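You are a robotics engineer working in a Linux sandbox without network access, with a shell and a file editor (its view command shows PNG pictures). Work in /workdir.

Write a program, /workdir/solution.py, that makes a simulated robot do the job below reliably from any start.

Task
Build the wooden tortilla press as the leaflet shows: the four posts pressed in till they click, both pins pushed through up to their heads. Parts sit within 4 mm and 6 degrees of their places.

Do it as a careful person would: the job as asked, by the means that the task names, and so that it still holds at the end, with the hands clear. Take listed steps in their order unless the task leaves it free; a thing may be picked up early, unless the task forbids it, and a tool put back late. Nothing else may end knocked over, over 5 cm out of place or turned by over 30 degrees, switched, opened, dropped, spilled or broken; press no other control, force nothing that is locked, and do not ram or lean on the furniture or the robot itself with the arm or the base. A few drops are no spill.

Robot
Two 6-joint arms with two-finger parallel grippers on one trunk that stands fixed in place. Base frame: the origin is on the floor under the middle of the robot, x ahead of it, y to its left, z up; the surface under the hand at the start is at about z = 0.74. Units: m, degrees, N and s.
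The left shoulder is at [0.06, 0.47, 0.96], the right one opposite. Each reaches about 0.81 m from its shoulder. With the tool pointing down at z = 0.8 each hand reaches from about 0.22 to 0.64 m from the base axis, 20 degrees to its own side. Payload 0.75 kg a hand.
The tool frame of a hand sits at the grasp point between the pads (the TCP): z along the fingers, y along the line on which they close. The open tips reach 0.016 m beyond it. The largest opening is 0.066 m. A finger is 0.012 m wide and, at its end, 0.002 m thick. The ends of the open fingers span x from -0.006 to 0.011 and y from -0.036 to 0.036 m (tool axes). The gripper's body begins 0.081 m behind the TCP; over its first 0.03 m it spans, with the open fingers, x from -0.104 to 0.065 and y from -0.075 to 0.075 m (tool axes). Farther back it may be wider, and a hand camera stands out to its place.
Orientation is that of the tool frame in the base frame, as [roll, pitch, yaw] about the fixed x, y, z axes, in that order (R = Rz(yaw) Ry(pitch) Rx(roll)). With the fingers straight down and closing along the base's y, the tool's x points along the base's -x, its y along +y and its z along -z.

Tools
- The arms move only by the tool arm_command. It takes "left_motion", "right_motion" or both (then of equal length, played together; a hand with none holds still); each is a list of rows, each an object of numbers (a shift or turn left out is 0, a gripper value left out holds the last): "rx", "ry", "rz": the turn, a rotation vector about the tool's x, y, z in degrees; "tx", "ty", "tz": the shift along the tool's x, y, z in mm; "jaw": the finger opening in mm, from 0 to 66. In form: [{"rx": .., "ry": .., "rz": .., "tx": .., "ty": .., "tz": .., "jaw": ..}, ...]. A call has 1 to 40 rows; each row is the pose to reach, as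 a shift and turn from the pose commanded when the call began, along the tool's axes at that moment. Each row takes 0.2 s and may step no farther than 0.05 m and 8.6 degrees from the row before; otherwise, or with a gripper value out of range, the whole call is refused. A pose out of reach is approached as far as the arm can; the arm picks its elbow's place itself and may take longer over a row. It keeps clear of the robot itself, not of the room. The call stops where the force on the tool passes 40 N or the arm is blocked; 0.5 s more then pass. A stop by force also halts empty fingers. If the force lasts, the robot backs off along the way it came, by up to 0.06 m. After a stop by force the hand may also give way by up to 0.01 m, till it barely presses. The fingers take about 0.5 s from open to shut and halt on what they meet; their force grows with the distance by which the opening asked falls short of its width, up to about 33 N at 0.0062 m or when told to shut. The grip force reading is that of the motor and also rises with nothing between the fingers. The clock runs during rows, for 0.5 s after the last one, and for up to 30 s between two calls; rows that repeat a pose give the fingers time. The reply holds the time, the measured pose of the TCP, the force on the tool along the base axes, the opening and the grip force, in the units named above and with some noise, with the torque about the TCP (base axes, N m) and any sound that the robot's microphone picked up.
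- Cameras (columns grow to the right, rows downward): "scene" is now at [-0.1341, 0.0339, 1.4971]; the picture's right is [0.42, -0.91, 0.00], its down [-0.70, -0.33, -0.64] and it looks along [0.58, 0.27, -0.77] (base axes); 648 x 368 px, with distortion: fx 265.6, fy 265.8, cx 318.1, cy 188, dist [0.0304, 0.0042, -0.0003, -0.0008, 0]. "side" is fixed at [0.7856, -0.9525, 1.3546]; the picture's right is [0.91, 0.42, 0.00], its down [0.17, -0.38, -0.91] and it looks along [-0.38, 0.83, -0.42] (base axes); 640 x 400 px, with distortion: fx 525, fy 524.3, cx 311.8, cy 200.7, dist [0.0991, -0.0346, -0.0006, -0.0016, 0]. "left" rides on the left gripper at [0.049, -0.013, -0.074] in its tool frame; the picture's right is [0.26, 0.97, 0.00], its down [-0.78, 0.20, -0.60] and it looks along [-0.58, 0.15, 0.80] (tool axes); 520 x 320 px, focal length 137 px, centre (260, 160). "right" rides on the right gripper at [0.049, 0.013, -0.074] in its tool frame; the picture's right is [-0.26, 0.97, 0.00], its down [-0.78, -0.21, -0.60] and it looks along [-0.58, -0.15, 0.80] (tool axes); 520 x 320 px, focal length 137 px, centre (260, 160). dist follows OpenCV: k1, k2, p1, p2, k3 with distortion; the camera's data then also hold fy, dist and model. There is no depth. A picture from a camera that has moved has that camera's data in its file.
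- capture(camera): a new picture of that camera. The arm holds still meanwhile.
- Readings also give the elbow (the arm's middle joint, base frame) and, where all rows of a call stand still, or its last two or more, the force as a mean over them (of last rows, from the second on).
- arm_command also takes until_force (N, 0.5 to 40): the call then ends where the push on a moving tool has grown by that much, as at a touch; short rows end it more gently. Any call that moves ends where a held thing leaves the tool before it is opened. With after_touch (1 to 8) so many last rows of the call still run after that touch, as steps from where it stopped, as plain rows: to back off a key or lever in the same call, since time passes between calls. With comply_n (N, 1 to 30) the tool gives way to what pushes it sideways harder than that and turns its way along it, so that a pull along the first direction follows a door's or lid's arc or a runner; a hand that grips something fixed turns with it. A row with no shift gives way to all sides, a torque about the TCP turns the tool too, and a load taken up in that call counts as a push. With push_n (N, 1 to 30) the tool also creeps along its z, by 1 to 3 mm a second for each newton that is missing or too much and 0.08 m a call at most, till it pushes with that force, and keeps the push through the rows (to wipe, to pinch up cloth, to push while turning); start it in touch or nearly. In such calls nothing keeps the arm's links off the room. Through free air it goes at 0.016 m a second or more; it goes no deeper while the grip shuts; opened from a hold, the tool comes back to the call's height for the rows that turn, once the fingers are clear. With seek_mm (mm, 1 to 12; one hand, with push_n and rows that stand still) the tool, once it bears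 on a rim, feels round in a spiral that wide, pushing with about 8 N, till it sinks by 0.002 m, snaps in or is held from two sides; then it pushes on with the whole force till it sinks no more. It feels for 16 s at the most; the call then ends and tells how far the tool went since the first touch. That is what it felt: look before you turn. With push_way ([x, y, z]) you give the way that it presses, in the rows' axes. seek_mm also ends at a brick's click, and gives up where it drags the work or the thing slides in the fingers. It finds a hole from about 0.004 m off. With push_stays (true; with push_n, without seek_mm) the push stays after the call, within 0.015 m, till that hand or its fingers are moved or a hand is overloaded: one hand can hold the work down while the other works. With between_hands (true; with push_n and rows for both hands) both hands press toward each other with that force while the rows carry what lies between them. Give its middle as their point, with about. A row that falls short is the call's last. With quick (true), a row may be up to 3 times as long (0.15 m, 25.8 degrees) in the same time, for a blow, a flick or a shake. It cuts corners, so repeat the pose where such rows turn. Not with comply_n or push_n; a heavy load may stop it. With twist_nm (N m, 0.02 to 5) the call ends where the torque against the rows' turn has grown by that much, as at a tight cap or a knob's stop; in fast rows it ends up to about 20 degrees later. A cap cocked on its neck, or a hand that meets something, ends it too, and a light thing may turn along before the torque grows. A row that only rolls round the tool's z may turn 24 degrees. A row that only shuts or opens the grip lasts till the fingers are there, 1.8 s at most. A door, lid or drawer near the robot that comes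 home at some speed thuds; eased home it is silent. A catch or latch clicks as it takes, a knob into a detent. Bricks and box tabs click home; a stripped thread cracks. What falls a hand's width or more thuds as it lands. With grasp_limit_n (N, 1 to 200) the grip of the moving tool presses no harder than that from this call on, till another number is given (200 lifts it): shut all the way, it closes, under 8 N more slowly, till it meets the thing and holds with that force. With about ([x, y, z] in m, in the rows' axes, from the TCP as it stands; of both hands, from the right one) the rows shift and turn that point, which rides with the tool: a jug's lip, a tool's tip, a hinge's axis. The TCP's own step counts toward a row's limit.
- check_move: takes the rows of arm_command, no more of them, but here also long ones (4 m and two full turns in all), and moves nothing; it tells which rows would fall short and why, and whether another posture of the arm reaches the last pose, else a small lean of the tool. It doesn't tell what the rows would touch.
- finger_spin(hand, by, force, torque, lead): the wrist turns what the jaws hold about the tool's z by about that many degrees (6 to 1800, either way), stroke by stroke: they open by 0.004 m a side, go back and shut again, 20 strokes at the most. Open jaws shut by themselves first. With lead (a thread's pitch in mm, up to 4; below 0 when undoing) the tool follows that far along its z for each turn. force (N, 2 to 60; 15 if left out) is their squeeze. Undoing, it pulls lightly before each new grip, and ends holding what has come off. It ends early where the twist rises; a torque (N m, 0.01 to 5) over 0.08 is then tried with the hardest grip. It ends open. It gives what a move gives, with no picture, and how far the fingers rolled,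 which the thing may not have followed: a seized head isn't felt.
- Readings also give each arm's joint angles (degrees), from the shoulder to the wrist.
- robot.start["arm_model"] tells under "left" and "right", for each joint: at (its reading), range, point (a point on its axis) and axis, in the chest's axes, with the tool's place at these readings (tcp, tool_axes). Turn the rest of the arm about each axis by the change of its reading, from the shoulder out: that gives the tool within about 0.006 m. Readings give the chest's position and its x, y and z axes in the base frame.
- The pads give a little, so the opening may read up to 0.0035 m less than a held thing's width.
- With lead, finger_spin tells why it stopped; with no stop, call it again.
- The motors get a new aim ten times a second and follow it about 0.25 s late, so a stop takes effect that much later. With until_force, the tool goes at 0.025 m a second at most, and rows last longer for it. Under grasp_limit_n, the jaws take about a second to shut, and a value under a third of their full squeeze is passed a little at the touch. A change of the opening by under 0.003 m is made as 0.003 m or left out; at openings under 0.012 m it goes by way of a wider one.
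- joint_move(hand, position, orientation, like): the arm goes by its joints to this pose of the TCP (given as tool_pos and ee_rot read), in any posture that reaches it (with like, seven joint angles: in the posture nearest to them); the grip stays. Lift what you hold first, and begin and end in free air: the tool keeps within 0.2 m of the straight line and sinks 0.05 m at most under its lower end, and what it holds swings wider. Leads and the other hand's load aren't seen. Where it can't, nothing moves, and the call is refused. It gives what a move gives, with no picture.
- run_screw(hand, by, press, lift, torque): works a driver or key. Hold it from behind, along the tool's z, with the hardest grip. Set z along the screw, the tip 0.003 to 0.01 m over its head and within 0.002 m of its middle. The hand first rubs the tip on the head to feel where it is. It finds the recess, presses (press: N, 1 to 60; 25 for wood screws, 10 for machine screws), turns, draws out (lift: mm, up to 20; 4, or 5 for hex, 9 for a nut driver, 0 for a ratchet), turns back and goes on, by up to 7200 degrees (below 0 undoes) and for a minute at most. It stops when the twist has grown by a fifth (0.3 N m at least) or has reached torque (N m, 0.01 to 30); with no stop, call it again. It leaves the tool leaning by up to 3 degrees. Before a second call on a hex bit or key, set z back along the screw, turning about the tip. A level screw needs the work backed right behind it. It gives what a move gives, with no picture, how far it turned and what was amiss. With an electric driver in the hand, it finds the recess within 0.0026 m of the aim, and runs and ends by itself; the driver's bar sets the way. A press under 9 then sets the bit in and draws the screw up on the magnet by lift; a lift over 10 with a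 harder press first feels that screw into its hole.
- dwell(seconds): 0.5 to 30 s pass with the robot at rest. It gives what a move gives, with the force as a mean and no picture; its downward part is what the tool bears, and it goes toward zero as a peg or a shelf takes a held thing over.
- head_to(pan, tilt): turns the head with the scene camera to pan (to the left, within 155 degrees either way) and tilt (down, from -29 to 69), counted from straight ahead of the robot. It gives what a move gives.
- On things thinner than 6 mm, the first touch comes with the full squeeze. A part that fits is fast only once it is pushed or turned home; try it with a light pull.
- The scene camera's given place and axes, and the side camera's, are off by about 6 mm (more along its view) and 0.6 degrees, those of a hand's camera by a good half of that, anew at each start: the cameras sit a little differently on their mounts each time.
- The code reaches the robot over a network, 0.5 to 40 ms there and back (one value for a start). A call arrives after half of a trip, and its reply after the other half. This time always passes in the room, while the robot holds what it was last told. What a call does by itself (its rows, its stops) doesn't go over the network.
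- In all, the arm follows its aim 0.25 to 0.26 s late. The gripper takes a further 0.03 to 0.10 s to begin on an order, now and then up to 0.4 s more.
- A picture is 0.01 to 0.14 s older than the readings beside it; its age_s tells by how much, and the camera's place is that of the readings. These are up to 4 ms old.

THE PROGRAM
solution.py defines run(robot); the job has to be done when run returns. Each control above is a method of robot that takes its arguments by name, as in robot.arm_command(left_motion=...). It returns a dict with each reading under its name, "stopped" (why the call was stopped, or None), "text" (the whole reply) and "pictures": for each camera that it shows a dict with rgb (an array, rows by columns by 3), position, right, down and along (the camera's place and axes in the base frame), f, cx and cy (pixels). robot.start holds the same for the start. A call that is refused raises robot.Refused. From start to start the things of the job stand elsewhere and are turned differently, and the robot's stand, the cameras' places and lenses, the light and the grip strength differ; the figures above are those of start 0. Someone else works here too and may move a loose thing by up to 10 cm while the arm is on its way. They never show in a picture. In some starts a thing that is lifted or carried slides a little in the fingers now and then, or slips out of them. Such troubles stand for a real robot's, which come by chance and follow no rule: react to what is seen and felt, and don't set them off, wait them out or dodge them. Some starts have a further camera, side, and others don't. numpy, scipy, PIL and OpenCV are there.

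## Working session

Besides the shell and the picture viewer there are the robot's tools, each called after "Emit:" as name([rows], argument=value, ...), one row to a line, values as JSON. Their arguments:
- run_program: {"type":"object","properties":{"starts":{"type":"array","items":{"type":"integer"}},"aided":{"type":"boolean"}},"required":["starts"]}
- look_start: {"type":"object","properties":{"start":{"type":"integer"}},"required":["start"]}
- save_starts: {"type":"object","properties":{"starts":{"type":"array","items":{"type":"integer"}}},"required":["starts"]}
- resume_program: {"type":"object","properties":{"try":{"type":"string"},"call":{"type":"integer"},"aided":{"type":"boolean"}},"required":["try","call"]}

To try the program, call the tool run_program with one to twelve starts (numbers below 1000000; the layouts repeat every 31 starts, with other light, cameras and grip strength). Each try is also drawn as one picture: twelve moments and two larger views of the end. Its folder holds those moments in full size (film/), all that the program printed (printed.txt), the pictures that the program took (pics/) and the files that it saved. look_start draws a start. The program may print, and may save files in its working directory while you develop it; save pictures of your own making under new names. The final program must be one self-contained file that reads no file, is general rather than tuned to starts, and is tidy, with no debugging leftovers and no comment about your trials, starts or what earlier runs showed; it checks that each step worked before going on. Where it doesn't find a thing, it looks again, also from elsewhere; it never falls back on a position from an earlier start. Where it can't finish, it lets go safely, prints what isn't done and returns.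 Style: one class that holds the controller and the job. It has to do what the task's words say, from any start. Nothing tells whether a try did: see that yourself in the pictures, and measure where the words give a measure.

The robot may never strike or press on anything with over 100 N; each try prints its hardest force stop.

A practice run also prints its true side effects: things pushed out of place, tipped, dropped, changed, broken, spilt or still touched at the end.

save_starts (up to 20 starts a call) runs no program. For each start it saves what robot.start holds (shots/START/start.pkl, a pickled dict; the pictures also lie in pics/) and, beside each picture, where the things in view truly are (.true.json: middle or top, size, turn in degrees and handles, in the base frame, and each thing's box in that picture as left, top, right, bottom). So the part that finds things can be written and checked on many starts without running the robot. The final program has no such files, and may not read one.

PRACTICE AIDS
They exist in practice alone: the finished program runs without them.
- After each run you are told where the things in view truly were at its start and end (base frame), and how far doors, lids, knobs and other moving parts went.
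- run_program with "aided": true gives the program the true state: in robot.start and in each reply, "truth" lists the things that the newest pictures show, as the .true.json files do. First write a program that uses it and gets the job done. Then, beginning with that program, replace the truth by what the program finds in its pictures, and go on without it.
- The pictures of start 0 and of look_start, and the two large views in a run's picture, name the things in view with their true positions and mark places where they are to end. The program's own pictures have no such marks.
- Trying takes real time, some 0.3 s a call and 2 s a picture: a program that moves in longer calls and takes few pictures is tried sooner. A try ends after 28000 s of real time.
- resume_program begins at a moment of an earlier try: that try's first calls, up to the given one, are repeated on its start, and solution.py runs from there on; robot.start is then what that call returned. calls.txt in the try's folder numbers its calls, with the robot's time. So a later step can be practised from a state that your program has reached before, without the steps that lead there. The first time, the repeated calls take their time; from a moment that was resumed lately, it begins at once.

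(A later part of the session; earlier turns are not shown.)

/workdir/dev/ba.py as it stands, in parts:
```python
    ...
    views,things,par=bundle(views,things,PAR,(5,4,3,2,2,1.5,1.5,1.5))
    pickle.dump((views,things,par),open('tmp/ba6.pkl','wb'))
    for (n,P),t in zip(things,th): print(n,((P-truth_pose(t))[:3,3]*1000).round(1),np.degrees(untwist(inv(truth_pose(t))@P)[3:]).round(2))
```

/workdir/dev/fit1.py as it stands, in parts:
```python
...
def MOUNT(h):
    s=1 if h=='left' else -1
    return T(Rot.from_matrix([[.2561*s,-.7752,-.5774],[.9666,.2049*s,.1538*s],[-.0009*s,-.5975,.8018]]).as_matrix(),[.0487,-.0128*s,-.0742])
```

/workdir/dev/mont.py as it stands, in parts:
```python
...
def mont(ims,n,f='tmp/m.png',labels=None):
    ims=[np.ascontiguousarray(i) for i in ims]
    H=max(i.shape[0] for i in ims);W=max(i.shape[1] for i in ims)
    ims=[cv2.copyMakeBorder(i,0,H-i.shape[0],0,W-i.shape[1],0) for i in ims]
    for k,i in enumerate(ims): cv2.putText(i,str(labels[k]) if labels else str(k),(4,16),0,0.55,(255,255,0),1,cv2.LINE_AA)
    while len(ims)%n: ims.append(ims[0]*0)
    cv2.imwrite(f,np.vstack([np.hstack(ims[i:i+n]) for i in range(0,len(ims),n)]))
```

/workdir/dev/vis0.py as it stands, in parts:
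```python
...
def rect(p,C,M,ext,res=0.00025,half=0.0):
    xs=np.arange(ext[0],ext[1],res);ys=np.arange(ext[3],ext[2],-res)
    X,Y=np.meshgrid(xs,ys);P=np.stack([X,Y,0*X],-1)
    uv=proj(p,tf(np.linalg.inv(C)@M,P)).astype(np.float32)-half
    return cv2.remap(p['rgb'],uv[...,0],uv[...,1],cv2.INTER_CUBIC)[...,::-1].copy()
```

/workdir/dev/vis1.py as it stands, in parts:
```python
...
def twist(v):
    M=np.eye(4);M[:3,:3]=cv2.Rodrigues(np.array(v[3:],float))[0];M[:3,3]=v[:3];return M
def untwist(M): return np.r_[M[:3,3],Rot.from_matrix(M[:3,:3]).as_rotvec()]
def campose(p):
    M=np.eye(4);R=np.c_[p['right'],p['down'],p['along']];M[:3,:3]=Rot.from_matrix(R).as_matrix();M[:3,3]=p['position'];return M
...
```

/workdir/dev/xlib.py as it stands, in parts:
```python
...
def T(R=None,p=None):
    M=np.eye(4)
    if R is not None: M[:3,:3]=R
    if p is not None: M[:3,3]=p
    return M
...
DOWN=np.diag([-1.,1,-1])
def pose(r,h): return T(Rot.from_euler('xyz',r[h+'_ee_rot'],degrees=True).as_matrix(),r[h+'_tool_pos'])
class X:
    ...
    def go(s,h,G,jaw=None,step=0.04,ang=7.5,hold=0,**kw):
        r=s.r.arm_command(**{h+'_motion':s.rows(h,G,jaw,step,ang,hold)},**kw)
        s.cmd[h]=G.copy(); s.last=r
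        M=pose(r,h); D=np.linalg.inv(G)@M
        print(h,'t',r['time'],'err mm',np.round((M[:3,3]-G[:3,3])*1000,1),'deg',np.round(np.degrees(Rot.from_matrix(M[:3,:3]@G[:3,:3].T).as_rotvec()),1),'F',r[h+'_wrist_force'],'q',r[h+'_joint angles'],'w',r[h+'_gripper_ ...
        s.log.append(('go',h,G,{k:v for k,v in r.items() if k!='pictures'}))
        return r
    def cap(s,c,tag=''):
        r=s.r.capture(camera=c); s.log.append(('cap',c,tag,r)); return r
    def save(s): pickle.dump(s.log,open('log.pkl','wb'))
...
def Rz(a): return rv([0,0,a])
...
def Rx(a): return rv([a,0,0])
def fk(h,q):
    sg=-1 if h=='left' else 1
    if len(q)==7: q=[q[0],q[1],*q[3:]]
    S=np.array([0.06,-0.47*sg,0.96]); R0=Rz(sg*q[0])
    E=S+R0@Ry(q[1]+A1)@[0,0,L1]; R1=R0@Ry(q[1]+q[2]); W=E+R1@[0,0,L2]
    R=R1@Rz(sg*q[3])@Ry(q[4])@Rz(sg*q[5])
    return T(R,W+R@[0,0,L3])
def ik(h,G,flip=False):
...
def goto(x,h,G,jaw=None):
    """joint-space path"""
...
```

Emit:
run_program(starts=[3,1,11], aided=true)

```text
start 3: the program ran to its end; ended at 70 s after 38 calls; force stops 0; side effects: none; picture: runs/008_start3/film.png
truly, at the start (base frame, m): press base middle [0.31, 0.132, 0.751], turned -95.0 degrees; top plate middle [0.322, 0.435, 0.763], turned 11.0 degrees; pressure block middle [0.276, -0.287, 0.757], turned -12.0 degrees; press lever middle [0.545, 0.386, 0.752], turned 58.0 degrees; steel pin middle [0.249, -0.069, 0.764], turned -73.0 degrees; steel pin middle [0.27, -0.137, 0.764], turned -73.0 degrees; short post middle [0.492, 0.196, 0.747], turned -50.0 degrees; short post middle [0.514, 0.063, 0.747], turned 4.0 degrees; tall post middle [0.513, -0.146, 0.747], turned -177.0 degrees; tall post middle [0.401, -0.308, 0.747], turned -87.0 degrees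; slotted board middle [0.42, -0.14, 0.75], turned -90.0 degrees; pin rest middle [0.265, -0.101, 0.752], turned -73.0 degrees; leaflet middle [0.673, 0.029, 0.873], turned -96.0 degrees
truly, at the end (base frame, m): press base middle [0.31, 0.132, 0.751], turned -95.0 degrees; top plate middle [0.322, 0.435, 0.763], turned 11.0 degrees; pressure block middle [0.276, -0.287, 0.757], turned -12.0 degrees; press lever middle [0.545, 0.386, 0.752], turned 58.0 degrees; steel pin middle [0.249, -0.069, 0.764], turned -73.0 degrees; steel pin middle [0.27, -0.137, 0.764], turned -73.0 degrees; short post middle [0.492, 0.196, 0.747], turned -50.0 degrees; short post middle [0.514, 0.063, 0.747], turned 4.0 degrees; tall post middle [0.513, -0.146, 0.747], turned -177.0 degrees; tall post middle [0.401, -0.308, 0.747], turned -87.0 degrees; pin rest middle [0.265, -0.101, 0.752], turned -73.0 degrees; slotted board middle [0.42, -0.14, 0.75], turned -90.0 degrees; leaflet middle [0.673, 0.029, 0.873], turned -96.0 degrees
left t 4.1 err mm [-3.  -0.2 -8.4] deg [ 0.9  1.2 -0.2] F [2.1, -2.1, -0.9] q [36.6, 11.1, 0.0, 109.3, 0.0, 61.1, 36.3] w 0.0659 None []
left t 5.9 err mm [-2.7 -0.1 -8.3] deg [ 0.9  1.1 -0.2] F [2.2, -1.7, 0.4] q [36.5, 11.0, 0.0, 109.3, -0.1, 61.1, 36.3] w 0.03 None []
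left t 7.7 err mm [-2.6  0.2 -8.4] deg [ 1.   1.  -0.2] F [2.4, -1.3, 0.4] q [36.5, 11.0, 0.0, 109.4, -0.2, 61.0, 36.3] w 0.0 None []
[  43.53776782   16.75430852  124.71868717  130.00418695   49.4088623
 -165.83014143] [[ 0.22 -0.96  0.17  0.33]
 [-0.24  0.12  0.96 -0.05]
 [-0.95 -0.25 -0.2   0.95]
 [ 0.    0.    0.    1.  ]]
[ 50.22480711   7.70336273  91.50579958  28.53630644  45.33680888
 -58.57207529] [[ 0.13 -0.98  0.12  0.34]
 [-0.74 -0.02  0.67 -0.03]
 [-0.66 -0.18 -0.73  1.06]
 [ 0.    0.    0.    1.  ]]
159.54235172271729 1798452588.0235572

start 1: the program ran to its end; ended at 71 s after 38 calls; force stops 0; side effects: none; picture: runs/008_start1/film.png
truly, at the start (base frame, m): press base middle [0.5, 0.086, 0.751], turned -96.0 degrees; top plate middle [0.364, 0.383, 0.763], turned -78.0 degrees; pressure block middle [0.621, -0.255, 0.757], turned 95.0 degrees; press lever middle [0.612, 0.391, 0.752], turned 92.0 degrees; steel pin middle [0.362, -0.132, 0.764], turned -88.0 degrees; steel pin middle [0.364, -0.203, 0.764], turned -88.0 degrees; short post middle [0.312, -0.296, 0.747], turned -105.0 degrees; short post middle [0.314, 0.153, 0.747], turned -91.0 degrees; tall post middle [0.407, -0.339, 0.747], turned -29.0 degrees; tall post middle [0.609, -0.363, 0.747], turned -90.0 degrees; pin rest middle [0.368, -0.167, 0.752], turned -88.0 degrees; slotted board middle [0.52, -0.19, 0.75], turned -90.0 degrees
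truly, at the end (base frame, m): press base middle [0.5, 0.086, 0.751], turned -96.0 degrees; top plate middle [0.364, 0.383, 0.763], turned -78.0 degrees; pressure block middle [0.621, -0.255, 0.757], turned 95.0 degrees; press lever middle [0.612, 0.391, 0.752], turned 92.0 degrees; steel pin middle [0.362, -0.132, 0.764], turned -88.0 degrees; steel pin middle [0.364, -0.203, 0.764], turned -88.0 degrees; short post middle [0.312, -0.296, 0.747], turned -105.0 degrees; short post middle [0.314, 0.153, 0.747], turned -91.0 degrees; tall post middle [0.407, -0.339, 0.747], turned -29.0 degrees; tall post middle [0.609, -0.363, 0.747], turned -90.0 degrees; pin rest middle [0.368, -0.167, 0.752], turned -88.0 degrees; slotted board middle [0.52, -0.19, 0.75], turned -90.0 degrees; leaflet middle [0.748, 0.058, 0.873], turned -92.0 degrees
left t 4.5 err mm [-3.1  0.9 -9.9] deg [ 0.9  1.  -0.1] F [2.8, -2.8, -1.1] q [36.5, 11.1, 0.0, 109.6, -0.1, 60.7, 36.4] w 0.066 None []
left t 6.2 err mm [-4.1  1.3 -9.7] deg [ 1.1  1.4 -0.1] F [1.6, -1.3, -0.8] q [36.5, 11.1, 0.0, 109.6, 0.0, 61.1, 36.4] w 0.0299 None []
left t 8.0 err mm [-4.   1.4 -9.5] deg [ 1.1  1.3 -0.1] F [1.5, -1.4, -1.0] q [36.5, 11.0, 0.0, 109.6, 0.0, 61.1, 36.4] w 0.0 None []
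[  43.53776782   16.75430852  124.71868717  130.00418695   49.4088623
 -165.83014143] [[ 0.22 -0.96  0.17  0.33]
 [-0.24  0.12  0.96 -0.05]
 [-0.95 -0.25 -0.2   0.95]
 [ 0.    0.    0.    1.  ]]
[ 50.22480711   7.70336273  91.50579958  28.53630644  45.33680888
 -58.57207529] [[ 0.13 -0.98  0.12  0.34]
 [-0.74 -0.02  0.67 -0.03]
 [-0.66 -0.18 -0.73  1.06]
 [ 0.    0.    0.    1.  ]]
150.85150527954102 1798452582.2863572

start 11: the program ran to its end; ended at 70 s after 38 calls; force stops 0; side effects: none; picture: runs/008_start11/film.png
truly, at the start (base frame, m): press base middle [0.344, 0.134, 0.751], turned -91.0 degrees; top plate middle [0.332, 0.505, 0.763], turned 111.0 degrees; pressure block middle [0.367, -0.284, 0.755], turned -65.0 degrees; press lever middle [0.573, 0.285, 0.752], turned -87.0 degrees; steel pin middle [0.253, -0.108, 0.764], turned -66.0 degrees; steel pin middle [0.281, -0.174, 0.764], turned -66.0 degrees; short post middle [0.51, 0.076, 0.747], turned 93.0 degrees; short post middle [0.62, -0.283, 0.747], turned 46.0 degrees; tall post middle [0.596, -0.177, 0.747], turned -161.0 degrees; tall post middle [0.282, -0.286, 0.747], turned -68.0 degrees; slotted board middle [0.47, -0.19, 0.75], turned -90.0 degrees; pin rest middle [0.272, -0.139, 0.752], turned -66.0 degrees
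truly, at the end (base frame, m): press base middle [0.344, 0.134, 0.751], turned -91.0 degrees; top plate middle [0.332, 0.505, 0.763], turned 111.0 degrees; pressure block middle [0.367, -0.284, 0.755], turned -65.0 degrees; press lever middle [0.573, 0.285, 0.752], turned -87.0 degrees; steel pin middle [0.253, -0.108, 0.764], turned -66.0 degrees; steel pin middle [0.281, -0.174, 0.764], turned -66.0 degrees; short post middle [0.51, 0.076, 0.747], turned 93.0 degrees; short post middle [0.62, -0.283, 0.747], turned 46.0 degrees; tall post middle [0.596, -0.177, 0.747], turned -161.0 degrees; tall post middle [0.282, -0.286, 0.747], turned -68.0 degrees; pin rest middle [0.272, -0.139, 0.752], turned -66.0 degrees; slotted board middle [0.47, -0.19, 0.75], turned -90.0 degrees; leaflet middle [0.732, 0.13, 0.873], turned -87.0 degrees
left t 4.6 err mm [-3.   0.1 -9.6] deg [0.9 1.3 0.1] F [2.9, -2.1, -0.9] q [36.5, 11.3, 0.0, 109.3, 0.1, 61.1, 36.5] w 0.0659 None []
left t 6.3 err mm [-2.7  0.  -9.3] deg [0.8 1.2 0.1] F [2.8, -2.2, -0.3] q [36.5, 11.2, 0.0, 109.4, 0.1, 60.9, 36.5] w 0.03 None []
left t 8.0 err mm [-2.9  1.  -9.6] deg [ 1.1  1.1 -0. ] F [1.6, -1.8, -1.0] q [36.5, 11.1, 0.0, 109.4, -0.2, 61.0, 36.5] w 0.0 None []
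[  43.53776782   16.75430852  124.71868717  130.00418695   49.4088623
 -165.83014143] [[ 0.22 -0.96  0.17  0.33]
 [-0.24  0.12  0.96 -0.05]
 [-0.95 -0.25 -0.2   0.95]
 [ 0.    0.    0.    1.  ]]
[ 50.22480711   7.70336273  91.50579958  28.53630644  45.33680888
 -58.57207529] [[ 0.13 -0.98  0.12  0.34]
 [-0.74 -0.02  0.67 -0.03]
 [-0.66 -0.18 -0.73  1.06]
 [ 0.    0.    0.    1.  ]]
155.1666600704193 1798452581.0932736
```

```bash
cd /workdir; ls runs
```

```text
003_start5
004_start3
005_start24
006_start3
007_start3
008_start1
008_start11
008_start3
```

```bash
cd /workdir; python3 -c "
import pickle,cv2
from dev.mont import mont
L=pickle.load(open('runs/008_start3/log.pkl','rb'))
ims=[l[3]['pictures'][l[1]]['rgb'][...,::-1] for l in L if l[0]=='cap']
ims=[(255*(i/255.)**0.6).astype('uint8') for i in ims]
c=[cv2.resize(i[0:240,100:420],None,fx=1.5,fy=1.5,interpolation=cv2.INTER_CUBIC) for i in ims[:15]]
mont(c+[ims[15][:360,100:580]],4,'tmp/m.png')
"
```

```text
(no output)
```

View /workdir/tmp/m.png

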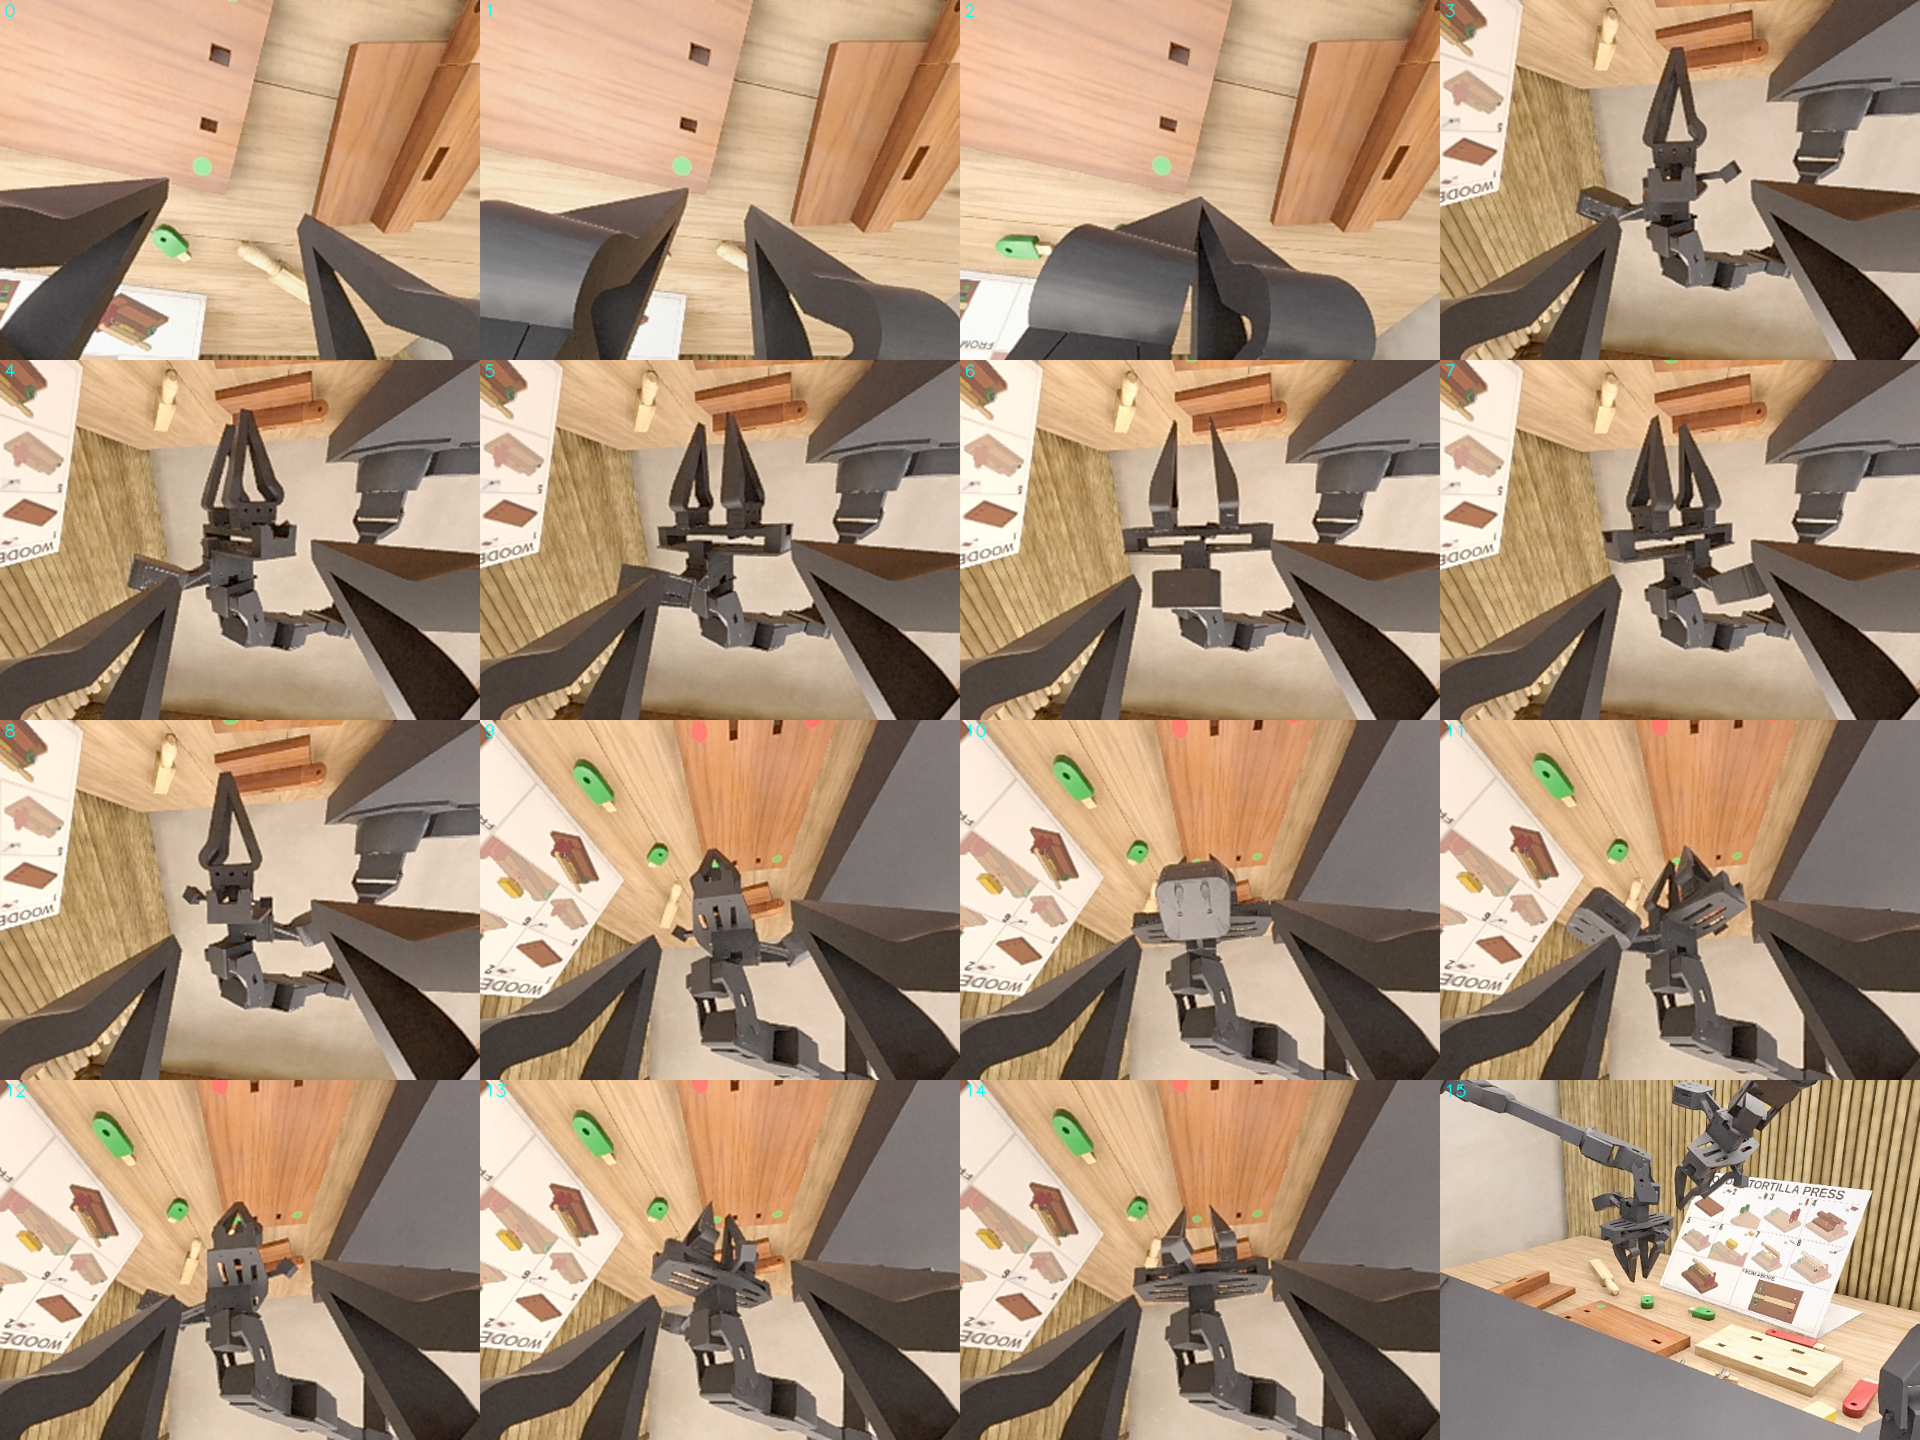

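```bash
cd /workdir; cat > dev/cal1.py <<'E'
import pickle,sys; sys.path.insert(0,'.')
from dev.fit1 import *; from dev.xlib import *
np.set_printoptions(suppress=True,linewidth=200)
def tool(h,G,x):
    q=ik(h,G);s=np.sin(np.radians([q[1]+A1,q[1]+q[2],q[1]+q[2]+q[4]]))
    dq=x[:6].copy();dq[1]+=x[12]*(s[0]+.6*s[1]);dq[2]+=x[13]*s[1];dq[4]+=x[14]*s[2]
    P=fk(h,q+dq);P[:3,3]+=x[15:18]/1000;return P
def mnt(h,x): return twist(np.r_[x[6:9]/1000,np.radians(x[9:12])])@MOUNT(h)
def calib(h,views):
    V=[(campose(p)@inv(MOUNT(h)),C) for hh,p,r,C in views if hh==h]
    def res(x):
        o=[]
        for G,C in V:
            E=untwist(inv(tool(h,G,x)@mnt(h,x))@C);o+=[*E[:3]*2000,*np.degrees(E[3:])*6]
        return np.r_[o,x[6:9]/3,x[9:12]/.35,x[:6]/3,x[12:15],x[15:]/3]
    return least_squares(res,np.zeros(18),loss='soft_l1').x
E
cat > tmp/b.py <<'E'
from dev.cal1 import *
from dev.mont import mont
from dev.vis0 import rect
views,things,par=pickle.load(open('tmp/ba6.pkl','rb'))
X={h:calib(h,views) for h in('left','right')};print(X);pickle.dump(X,open('tmp/X3.pkl','wb'))
L=pickle.load(open('runs/008_start3/log.pkl','rb'))
caps=[(l[1],l[3]['pictures'][l[1]],L[i-1][3]) for i,l in enumerate(L) if l[0]=='cap']
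ims=[]
for i,plane in((3,'x'),(8,'x'),(6,'y')):
    h,p,r=caps[i];C=tool('right',campose(p)@inv(MOUNT('right')),X['right'])@mnt('right',X['right']);G=tool('left',pose(r,'left'),X['left'])
    c=(inv(G)@C)[:3,3];print(c.round(3))
    M=G@(T(np.array([[1,0,0],[0,0,-1],[0,1,0]]),[0,0.015*np.sign(c[1]),0]) if plane=='x' else T(np.array([[0,0,1],[1,0,0],[0,1,0]])))
    im=rect(p,C,M,(-.12,.1,-.25,.03),0.00033,0.5);im=(255*(im/255.)**0.55).astype('uint8')
    for v in range(-120,100,20): cv2.line(im,(int((v+120)/.33),0),(int((v+120)/.33),2000),(255,255,0) if v else (0,0,255));cv2.putText(im,str(v),(int((v+120)/.33),840),0,.45,(0,0,0))
    for v in range(-240,30,20): cv2.line(im,(0,int((30-v)/.33)),(2000,int((30-v)/.33)),(255,255,0) if v else (0,0,255));cv2.putText(im,str(v),(0,int((30-v)/.33)),0,.45,(0,0,0))
    ims.append(im)
mont(ims,3)
E
PYTHONPATH=. python3 tmp/b.py
```

```text
Traceback (most recent call last):
  File "/workdir/tmp/b.py", line 1, in <module>
    from dev.cal1 import *
  File "/workdir/dev/cal1.py", line 2, in <module>
    from dev.fit1 import *; from dev.xlib import *
    ^^^^^^^^^^^^^^^^^^^^^^
  File "/workdir/dev/fit1.py", line 1, in <module>
    from dev.models import *
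  File "/workdir/dev/models.py", line 1, in <module>
    from dev.vis1 import *
  File "/workdir/dev/vis1.py", line 1, in <module>
    import numpy as np, cv2
ModuleNotFoundError: No module named 'cv2'
```

View /workdir/tmp/m.png

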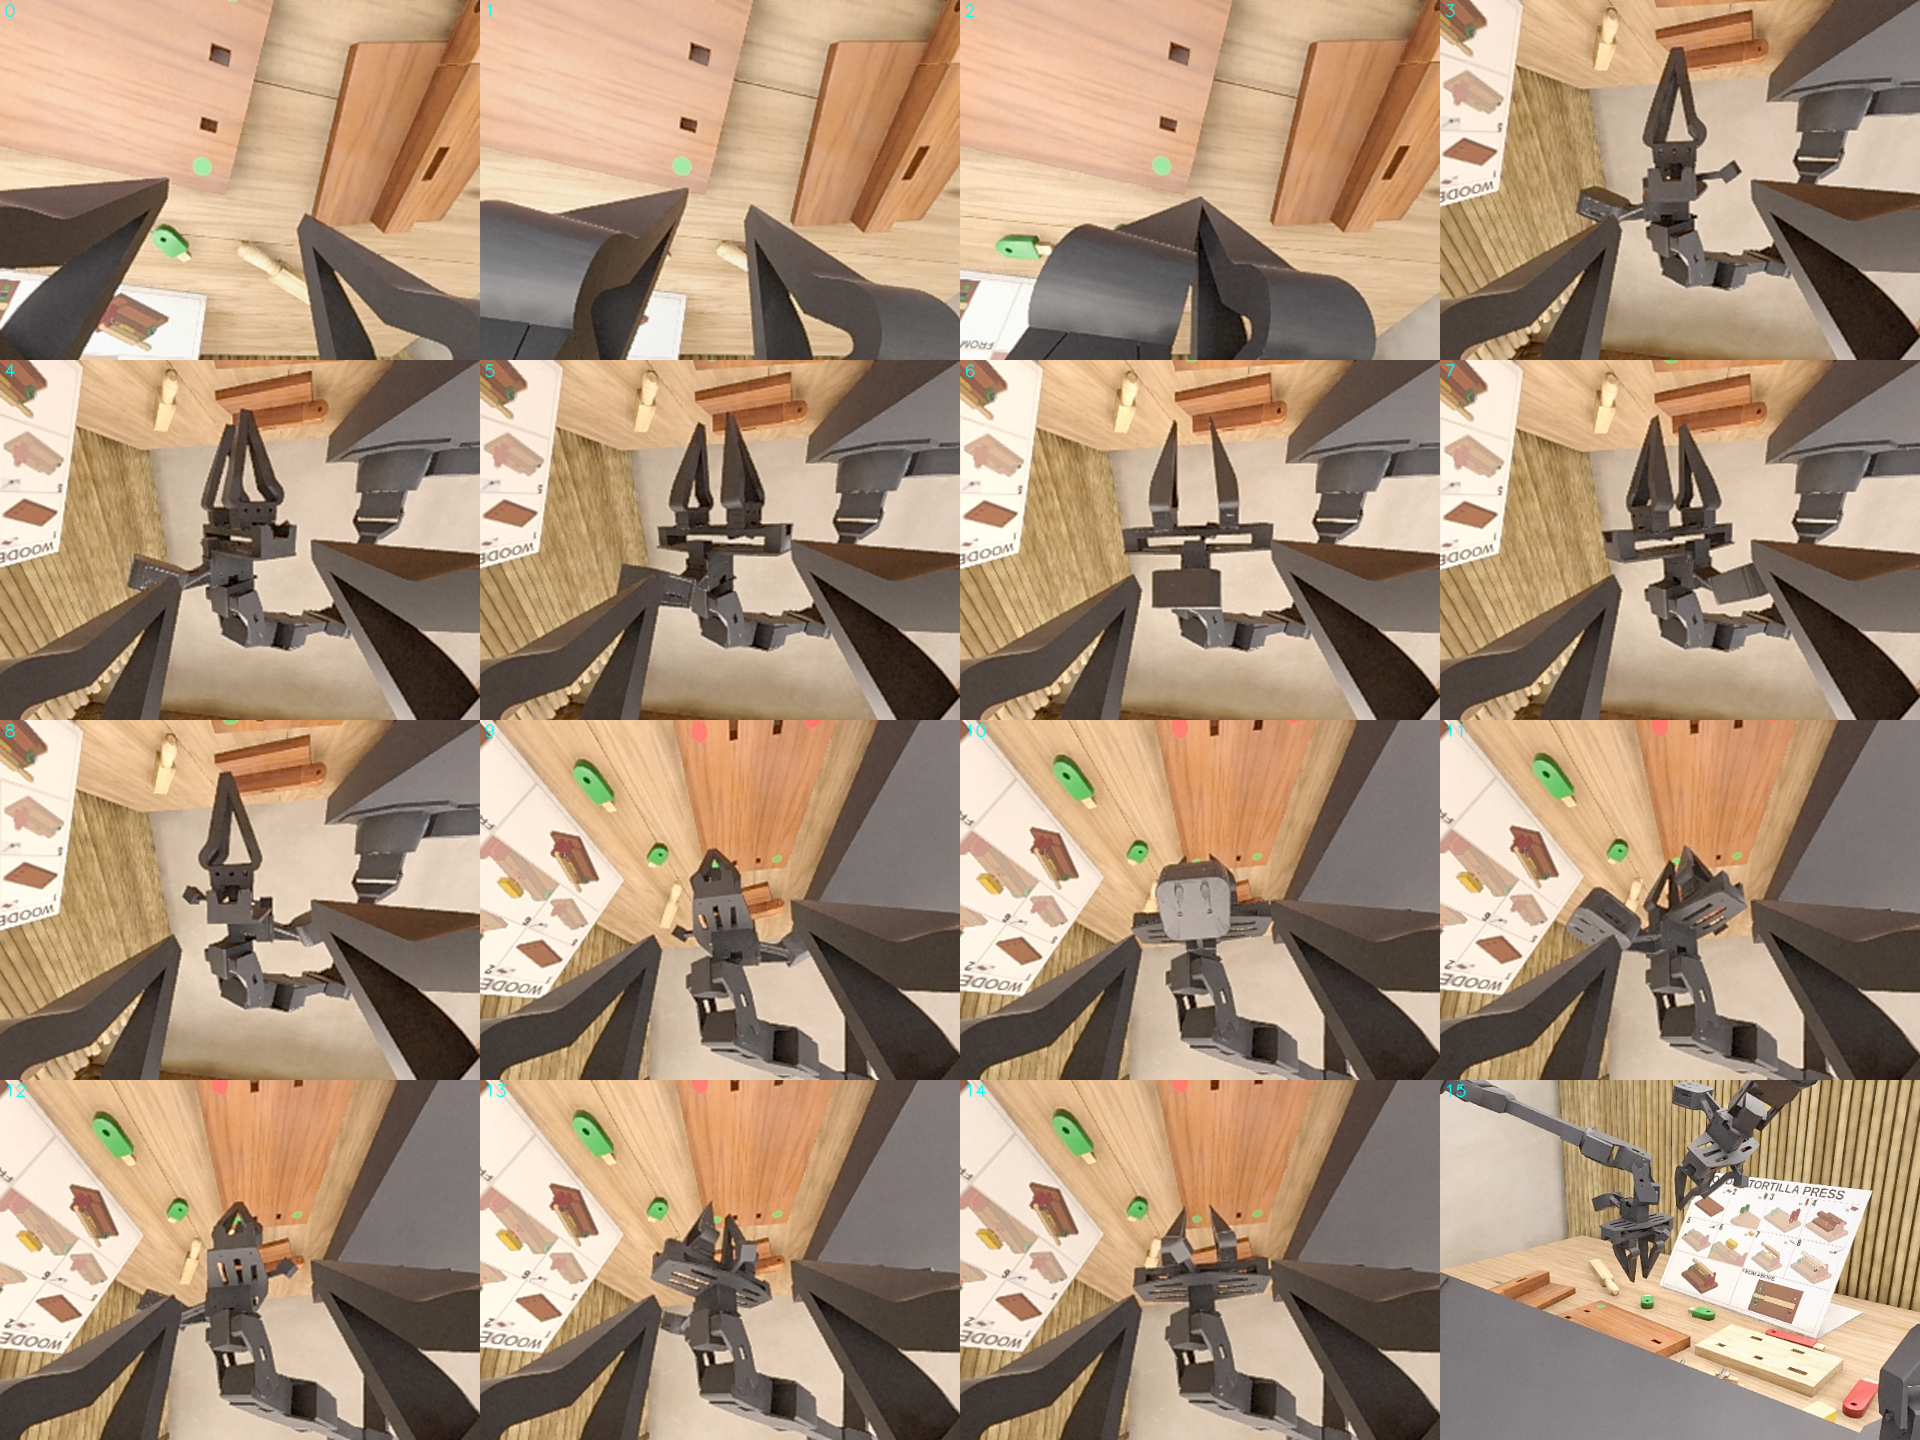

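```bash
cd /workdir; echo $PYTHONPATH; cat > py <<'E'
#!/bin/bash
OMP_NUM_THREADS=1 OPENBLAS_NUM_THREADS=1 PYTHONPATH=$PYTHONPATH:/workdir exec python3 "$@"
E
chmod +x py; ./py tmp/b.py
```

```text
{'left': array([ 1.27490584,  0.56202173, -0.3510348 , -3.57202392,  1.5465586 , -1.6872974 , -0.14236219,  1.78543577, -0.21729473,  0.08602595, -0.52750175,  0.01987594, -0.10263581, -0.64430712,
        0.01249452,  1.26966685, -1.05046875, -1.78746917]), 'right': array([ 0.29838121,  0.45746094, -0.23043309, -0.73488339,  2.25569699,  1.32418478, -0.38261783, -1.4037219 ,  1.96685249, -0.24483138,  0.07848994,  0.01653864, -0.2017664 ,  0.05019476,
        0.29670959,  7.15281771, -0.34031108,  1.89936028])}
[ 0.016 -0.229 -0.067]
[-0.02   0.229 -0.067]
[-0.228 -0.02  -0.067]
```

View /workdir/tmp/m.png

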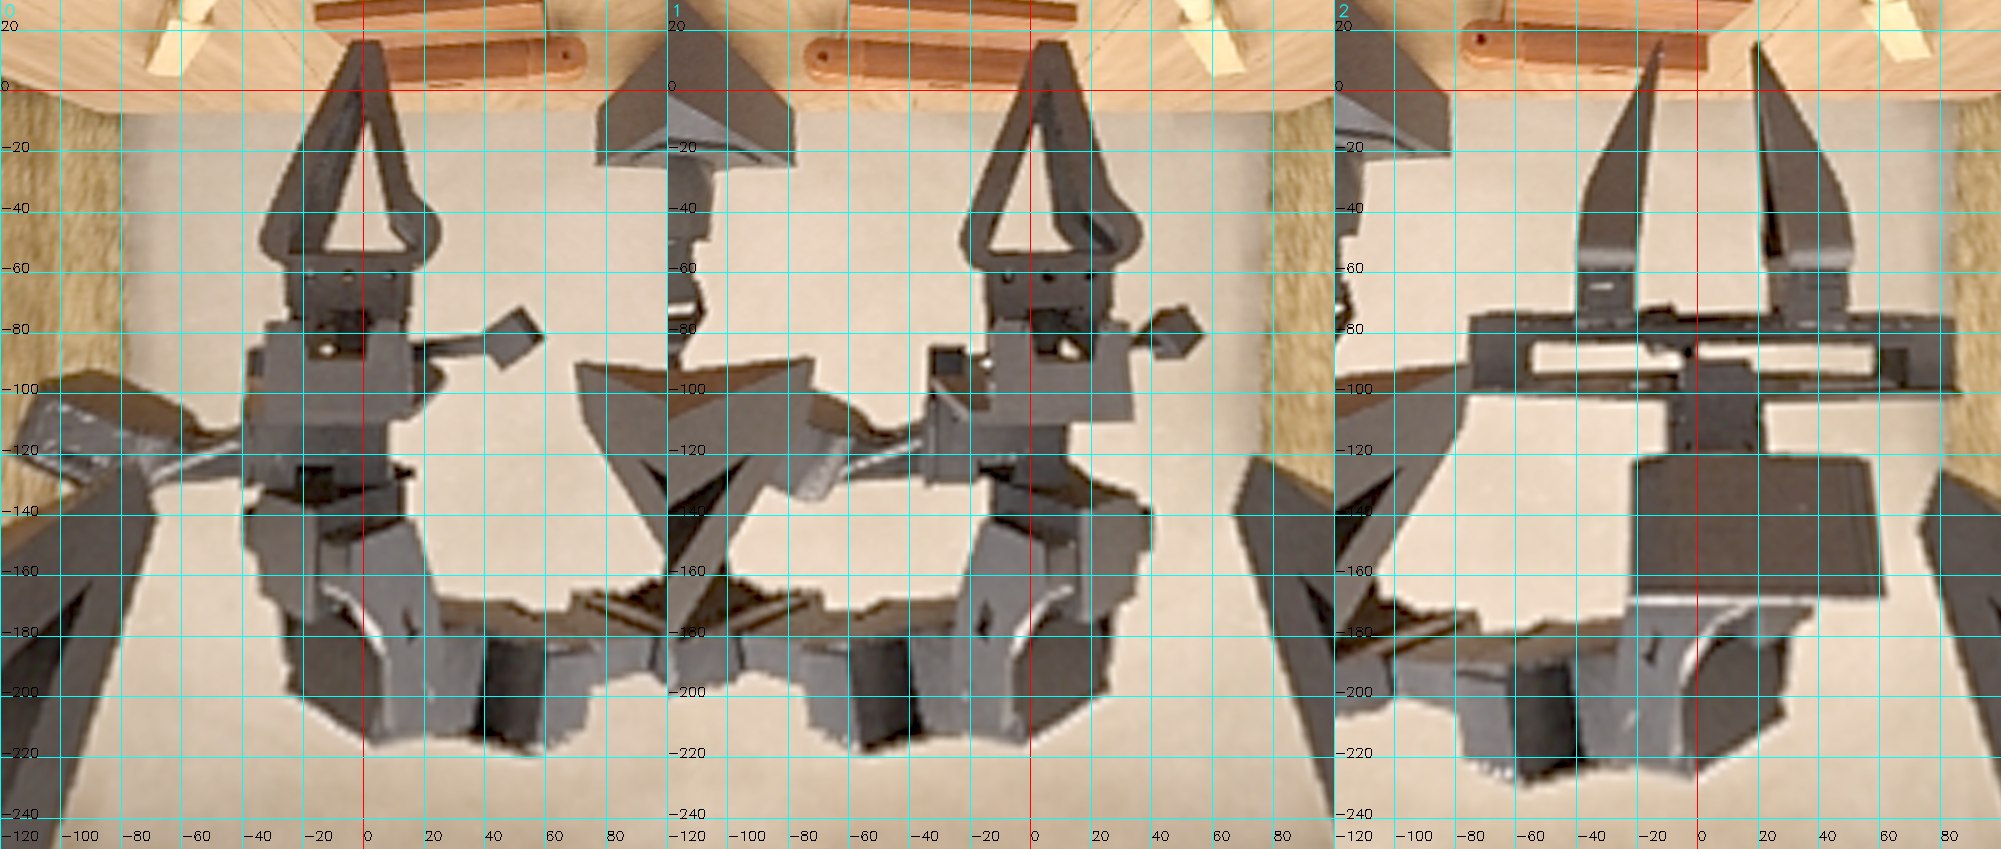

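```bash
cd /workdir
cat > dev/e1.py <<'E'
def send(x,h,Ps,**kw):
    rows=[]
    for M in Ps:
        D=np.linalg.inv(x.cmd[h])@M
        rows.append(dict(zip(('rx','ry','rz','tx','ty','tz'),map(float,[*np.degrees(Rot.from_matrix(D[:3,:3]).as_rotvec()),*D[:3,3]*1000]))))
    r=x.r.arm_command(**{h+'_motion':rows},**kw); x.cmd[h]=Ps[-1]
    return r
def strip(r): return {k:v for k,v in r.items() if k not in('pictures','truth')}
def run(robot):
    x=X(robot);h='left';t0=time.time()
    for hh,p in(('left',[0.36,0.25,0.9]),('right',[0.36,-0.25,0.9])):
        robot.joint_move(hand=hh,position=p,orientation=[180,0,180]);x.cmd[hh]=T(DOWN,p)
    q0=ik(h,x.cmd[h]);x.log.append(('jm',q0))
    if robot.start['head pan, tilt'][0]<20:
      up=list(np.arange(0,2.5,.1))
      for a in [-2]+up+up[::-1]+[-2]+up:
        q=q0+a*np.array([1,1,-1,1,1,1]);r=send(x,h,[fk(h,q)]);x.log.append((0,q,strip(r)))
      q=q0+np.array([20,15,-20,20,20,40]);goto(x,h,fk(h,q));x.log.append((1,q,strip(x.last)))
      for i in range(3): x.log.append((1,q,strip(robot.dwell(seconds=0.5))))
    else:
      P=np.array([0.33,0,0.93])
      GL=T(Rx(-45)@DOWN@Rz(90),P);GR=T(Rx(45)@DOWN@Rz(0),P)
      print(ik('left',GL),ik('right',GR),GL[:3,2],GR[:3,2])
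      goto(x,'left',GL@T(p=[0,0,-0.06]),jaw=40);goto(x,'right',GR,jaw=15)
      for d in(0.05,0.04,0.03,0.025,0.02):
        G=GL@T(p=[0,0,-d])
        print(d,robot.check_move(left_motion=x.rows('left',G))['text'][:300])
        x.go('left',G)
      x.cap('left');x.cap('right');x.cap('side');x.cap('scene')
    x.save()
E
cat dev/xlib.py dev/e1.py > solution.py
```

```text
(no output)
```

Emit:
run_program(starts=[3,0,1], aided=true)

```text
start 3: the program ran to its end; ended at 66 s after 83 calls; force stops 0; side effects: none; picture: runs/009_start3/film.png
truly, at the start (base frame, m): press base middle [0.31, 0.132, 0.751], turned -95.0 degrees; top plate middle [0.322, 0.435, 0.763], turned 11.0 degrees; pressure block middle [0.276, -0.287, 0.757], turned -12.0 degrees; press lever middle [0.545, 0.386, 0.752], turned 58.0 degrees; steel pin middle [0.249, -0.069, 0.764], turned -73.0 degrees; steel pin middle [0.27, -0.137, 0.764], turned -73.0 degrees; short post middle [0.492, 0.196, 0.747], turned -50.0 degrees; short post middle [0.514, 0.063, 0.747], turned 4.0 degrees; tall post middle [0.513, -0.146, 0.747], turned -177.0 degrees; tall post middle [0.401, -0.308, 0.747], turned -87.0 degrees; slotted board middle [0.42, -0.14, 0.75], turned -90.0 degrees; pin rest middle [0.265, -0.101, 0.752], turned -73.0 degrees; leaflet middle [0.673, 0.029, 0.873], turned -96.0 degrees
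truly, at the end (base frame, m): press base middle [0.31, 0.132, 0.751], turned -95.0 degrees; top plate middle [0.322, 0.435, 0.763], turned 11.0 degrees; pressure block middle [0.276, -0.287, 0.757], turned -12.0 degrees; press lever middle [0.545, 0.386, 0.752], turned 58.0 degrees; steel pin middle [0.249, -0.069, 0.764], turned -73.0 degrees; steel pin middle [0.27, -0.137, 0.764], turned -73.0 degrees; short post middle [0.492, 0.196, 0.747], turned -50.0 degrees; short post middle [0.514, 0.063, 0.747], turned 4.0 degrees; tall post middle [0.513, -0.146, 0.747], turned -177.0 degrees; tall post middle [0.401, -0.308, 0.747], turned -87.0 degrees; slotted board middle [0.42, -0.14, 0.75], turned -90.0 degrees; pin rest middle [0.265, -0.101, 0.752], turned -73.0 degrees; leaflet middle [0.673, 0.029, 0.873], turned -96.0 degrees

start 0: the program ran to its end; ended at 19 s after 18 calls; force stops 0; side effects: none; picture: runs/009_start0/film.png
truly, at the start (base frame, m): press base middle [0.358, 0.222, 0.751], turned 93.0 degrees; top plate middle [0.314, 0.518, 0.763], turned -85.0 degrees; pressure block middle [0.628, -0.161, 0.757], turned 95.0 degrees; press lever middle [0.594, 0.591, 0.752], turned -154.0 degrees; steel pin middle [0.256, -0.053, 0.764], turned -90.0 degrees; steel pin middle [0.255, -0.125, 0.764], turned -90.0 degrees; short post middle [0.466, 0.045, 0.747], turned 132.0 degrees; short post middle [0.358, -0.144, 0.747], turned -112.0 degrees; tall post middle [0.527, 0.063, 0.747], turned -158.0 degrees; tall post middle [0.402, 0.036, 0.747], turned -48.0 degrees; pin rest middle [0.26, -0.089, 0.752], turned -90.0 degrees; slotted board middle [0.47, -0.09, 0.75], turned -90.0 degrees
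truly, at the end (base frame, m): press base middle [0.358, 0.222, 0.751], turned 93.0 degrees; top plate middle [0.314, 0.518, 0.763], turned -85.0 degrees; pressure block middle [0.628, -0.161, 0.757], turned 95.0 degrees; press lever middle [0.594, 0.591, 0.752], turned -154.0 degrees; steel pin middle [0.256, -0.053, 0.764], turned -90.0 degrees; steel pin middle [0.255, -0.125, 0.764], turned -90.0 degrees; short post middle [0.466, 0.045, 0.747], turned 132.0 degrees; short post middle [0.358, -0.144, 0.747], turned -112.0 degrees; tall post middle [0.527, 0.063, 0.747], turned -158.0 degrees; tall post middle [0.402, 0.036, 0.747], turned -48.0 degrees; pin rest middle [0.26, -0.089, 0.752], turned -90.0 degrees; slotted board middle [0.47, -0.09, 0.75], turned -90.0 degrees; leaflet middle [0.717, 0.184, 0.873], turned -87.0 degrees
[ 50.60142647  21.16763169  98.1670598   52.15143121  34.63696534
 -76.78518468] [50.60142647 21.16763169 98.1670598  52.15143121 34.63696534 13.21481532] [ 0.         -0.70710678 -0.70710678] [ 0.          0.70710678 -0.70710678]
0.05 every row is in reach
left t 15.9 err mm [ -1.9   5.3 -11.1] deg [1.5 1.1 0.2] F [-3.1, 2.9, -0.2] q [47.2, 14.1, 0.0, 103.2, 48.7, 39.2, -74.6] w 0.04 None []
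0.04 every row is in reach
left t 16.7 err mm [ -2.8   5.9 -11.2] deg [1.6 1.1 0.2] F [-2.7, 2.7, 0.5] q [47.9, 15.4, 0.0, 102.6, 49.2, 38.3, -74.9] w 0.04 None []
0.03 every row is in reach
left t 17.4 err mm [ -3.2   6.3 -11.3] deg [1.6 1.1 0.3] F [-2.8, 3.5, 0.0] q [48.6, 16.9, 0.0, 102.0, 49.8, 37.3, -75.1] w 0.04 None []
0.025 every row is in reach
left t 18.2 err mm [ -2.2   6.  -11. ] deg [1.5 1.1 0.4] F [-3.0, 2.8, 0.8] q [48.9, 17.7, 0.0, 101.4, 50.0, 36.9, -75.3] w 0.04 None []
0.02 every row is in reach
left t 18.9 err mm [ -2.5   5.9 -11. ] deg [1.6 1.2 0.2] F [-2.5, 2.9, 0.1] q [49.2, 18.5, 0.0, 100.9, 50.2, 36.5, -75.3] w 0.04 None []

start 1: the program ran to its end; ended at 66 s after 83 calls; force stops 0; side effects: none; picture: runs/009_start1/film.png
truly, at the start (base frame, m): press base middle [0.5, 0.086, 0.751], turned -96.0 degrees; top plate middle [0.364, 0.383, 0.763], turned -78.0 degrees; pressure block middle [0.621, -0.255, 0.757], turned 95.0 degrees; press lever middle [0.612, 0.391, 0.752], turned 92.0 degrees; steel pin middle [0.362, -0.132, 0.764], turned -88.0 degrees; steel pin middle [0.364, -0.203, 0.764], turned -88.0 degrees; short post middle [0.312, -0.296, 0.747], turned -105.0 degrees; short post middle [0.314, 0.153, 0.747], turned -91.0 degrees; tall post middle [0.407, -0.339, 0.747], turned -29.0 degrees; tall post middle [0.609, -0.363, 0.747], turned -90.0 degrees; pin rest middle [0.368, -0.167, 0.752], turned -88.0 degrees; slotted board middle [0.52, -0.19, 0.75], turned -90.0 degrees
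truly, at the end (base frame, m): press base middle [0.5, 0.086, 0.751], turned -96.0 degrees; top plate middle [0.364, 0.383, 0.763], turned -78.0 degrees; pressure block middle [0.621, -0.255, 0.757], turned 95.0 degrees; press lever middle [0.612, 0.391, 0.752], turned 92.0 degrees; steel pin middle [0.362, -0.132, 0.764], turned -88.0 degrees; steel pin middle [0.364, -0.203, 0.764], turned -88.0 degrees; short post middle [0.312, -0.296, 0.747], turned -105.0 degrees; short post middle [0.314, 0.153, 0.747], turned -91.0 degrees; tall post middle [0.407, -0.339, 0.747], turned -29.0 degrees; tall post middle [0.609, -0.363, 0.747], turned -90.0 degrees; pin rest middle [0.368, -0.167, 0.752], turned -88.0 degrees; slotted board middle [0.52, -0.19, 0.75], turned -90.0 degrees
```

```bash
cd /workdir; cat > tmp/b.py <<'E'
from dev.xlib import *
import cv2
np.set_printoptions(suppress=True,linewidth=200)
h='left';im=np.full((900,1600,3),255,np.uint8)
for c,s in enumerate((3,1)):
    L=pickle.load(open(f'runs/009_start{s}/log.pkl','rb'));q0=L[0][1]
    l=[x for x in L if x[0]==0]
    qr=np.array([ik(h,pose(x[2],h)) for x in l]);qc=np.array([x[1] for x in l])
    for j in range(6):
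        o=np.array([(j%2+2*c)*400+40,(j//2)*300+150]);e=(qr-qc)[:,j];e=e-e.mean()
        cv2.line(im,tuple(map(int,o)),tuple(map(int,o+[330,0])),(200,200,200))
        for sl,col in((slice(1,26),(0,0,255)),(slice(26,51),(255,0,0)),(slice(52,77),(0,160,0))):
            pts=np.c_[(qc-q0)[sl,0]*130,-e[sl]*200]+o;cv2.polylines(im,[pts.astype(np.int32)],False,col,1,cv2.LINE_AA)
        cv2.putText(im,f'j{j} +-0.75',tuple(map(int,o-[0,130])),0,.5,(0,0,0))
    for x in L:
        if x[0]==1: print((ik(h,pose(x[2],h))-x[1]).round(2))
cv2.imwrite('tmp/m.png',im)
E
./py tmp/b.py
```

```text
[ 0.03  0.48  0.59 -0.29 -0.36 -0.05]
[-0.01  0.5   0.56 -0.17 -0.35 -0.03]
[ 0.    0.52  0.51 -0.17 -0.32 -0.01]
[ 0.01  0.53  0.48 -0.17 -0.31 -0.  ]
[-0.07  0.31  0.86 -0.49 -0.36 -0.4 ]
[-0.08  0.33  0.83 -0.46 -0.38 -0.31]
[-0.07  0.34  0.8  -0.46 -0.36 -0.3 ]
[-0.05  0.4   0.7  -0.49 -0.3  -0.36]
```

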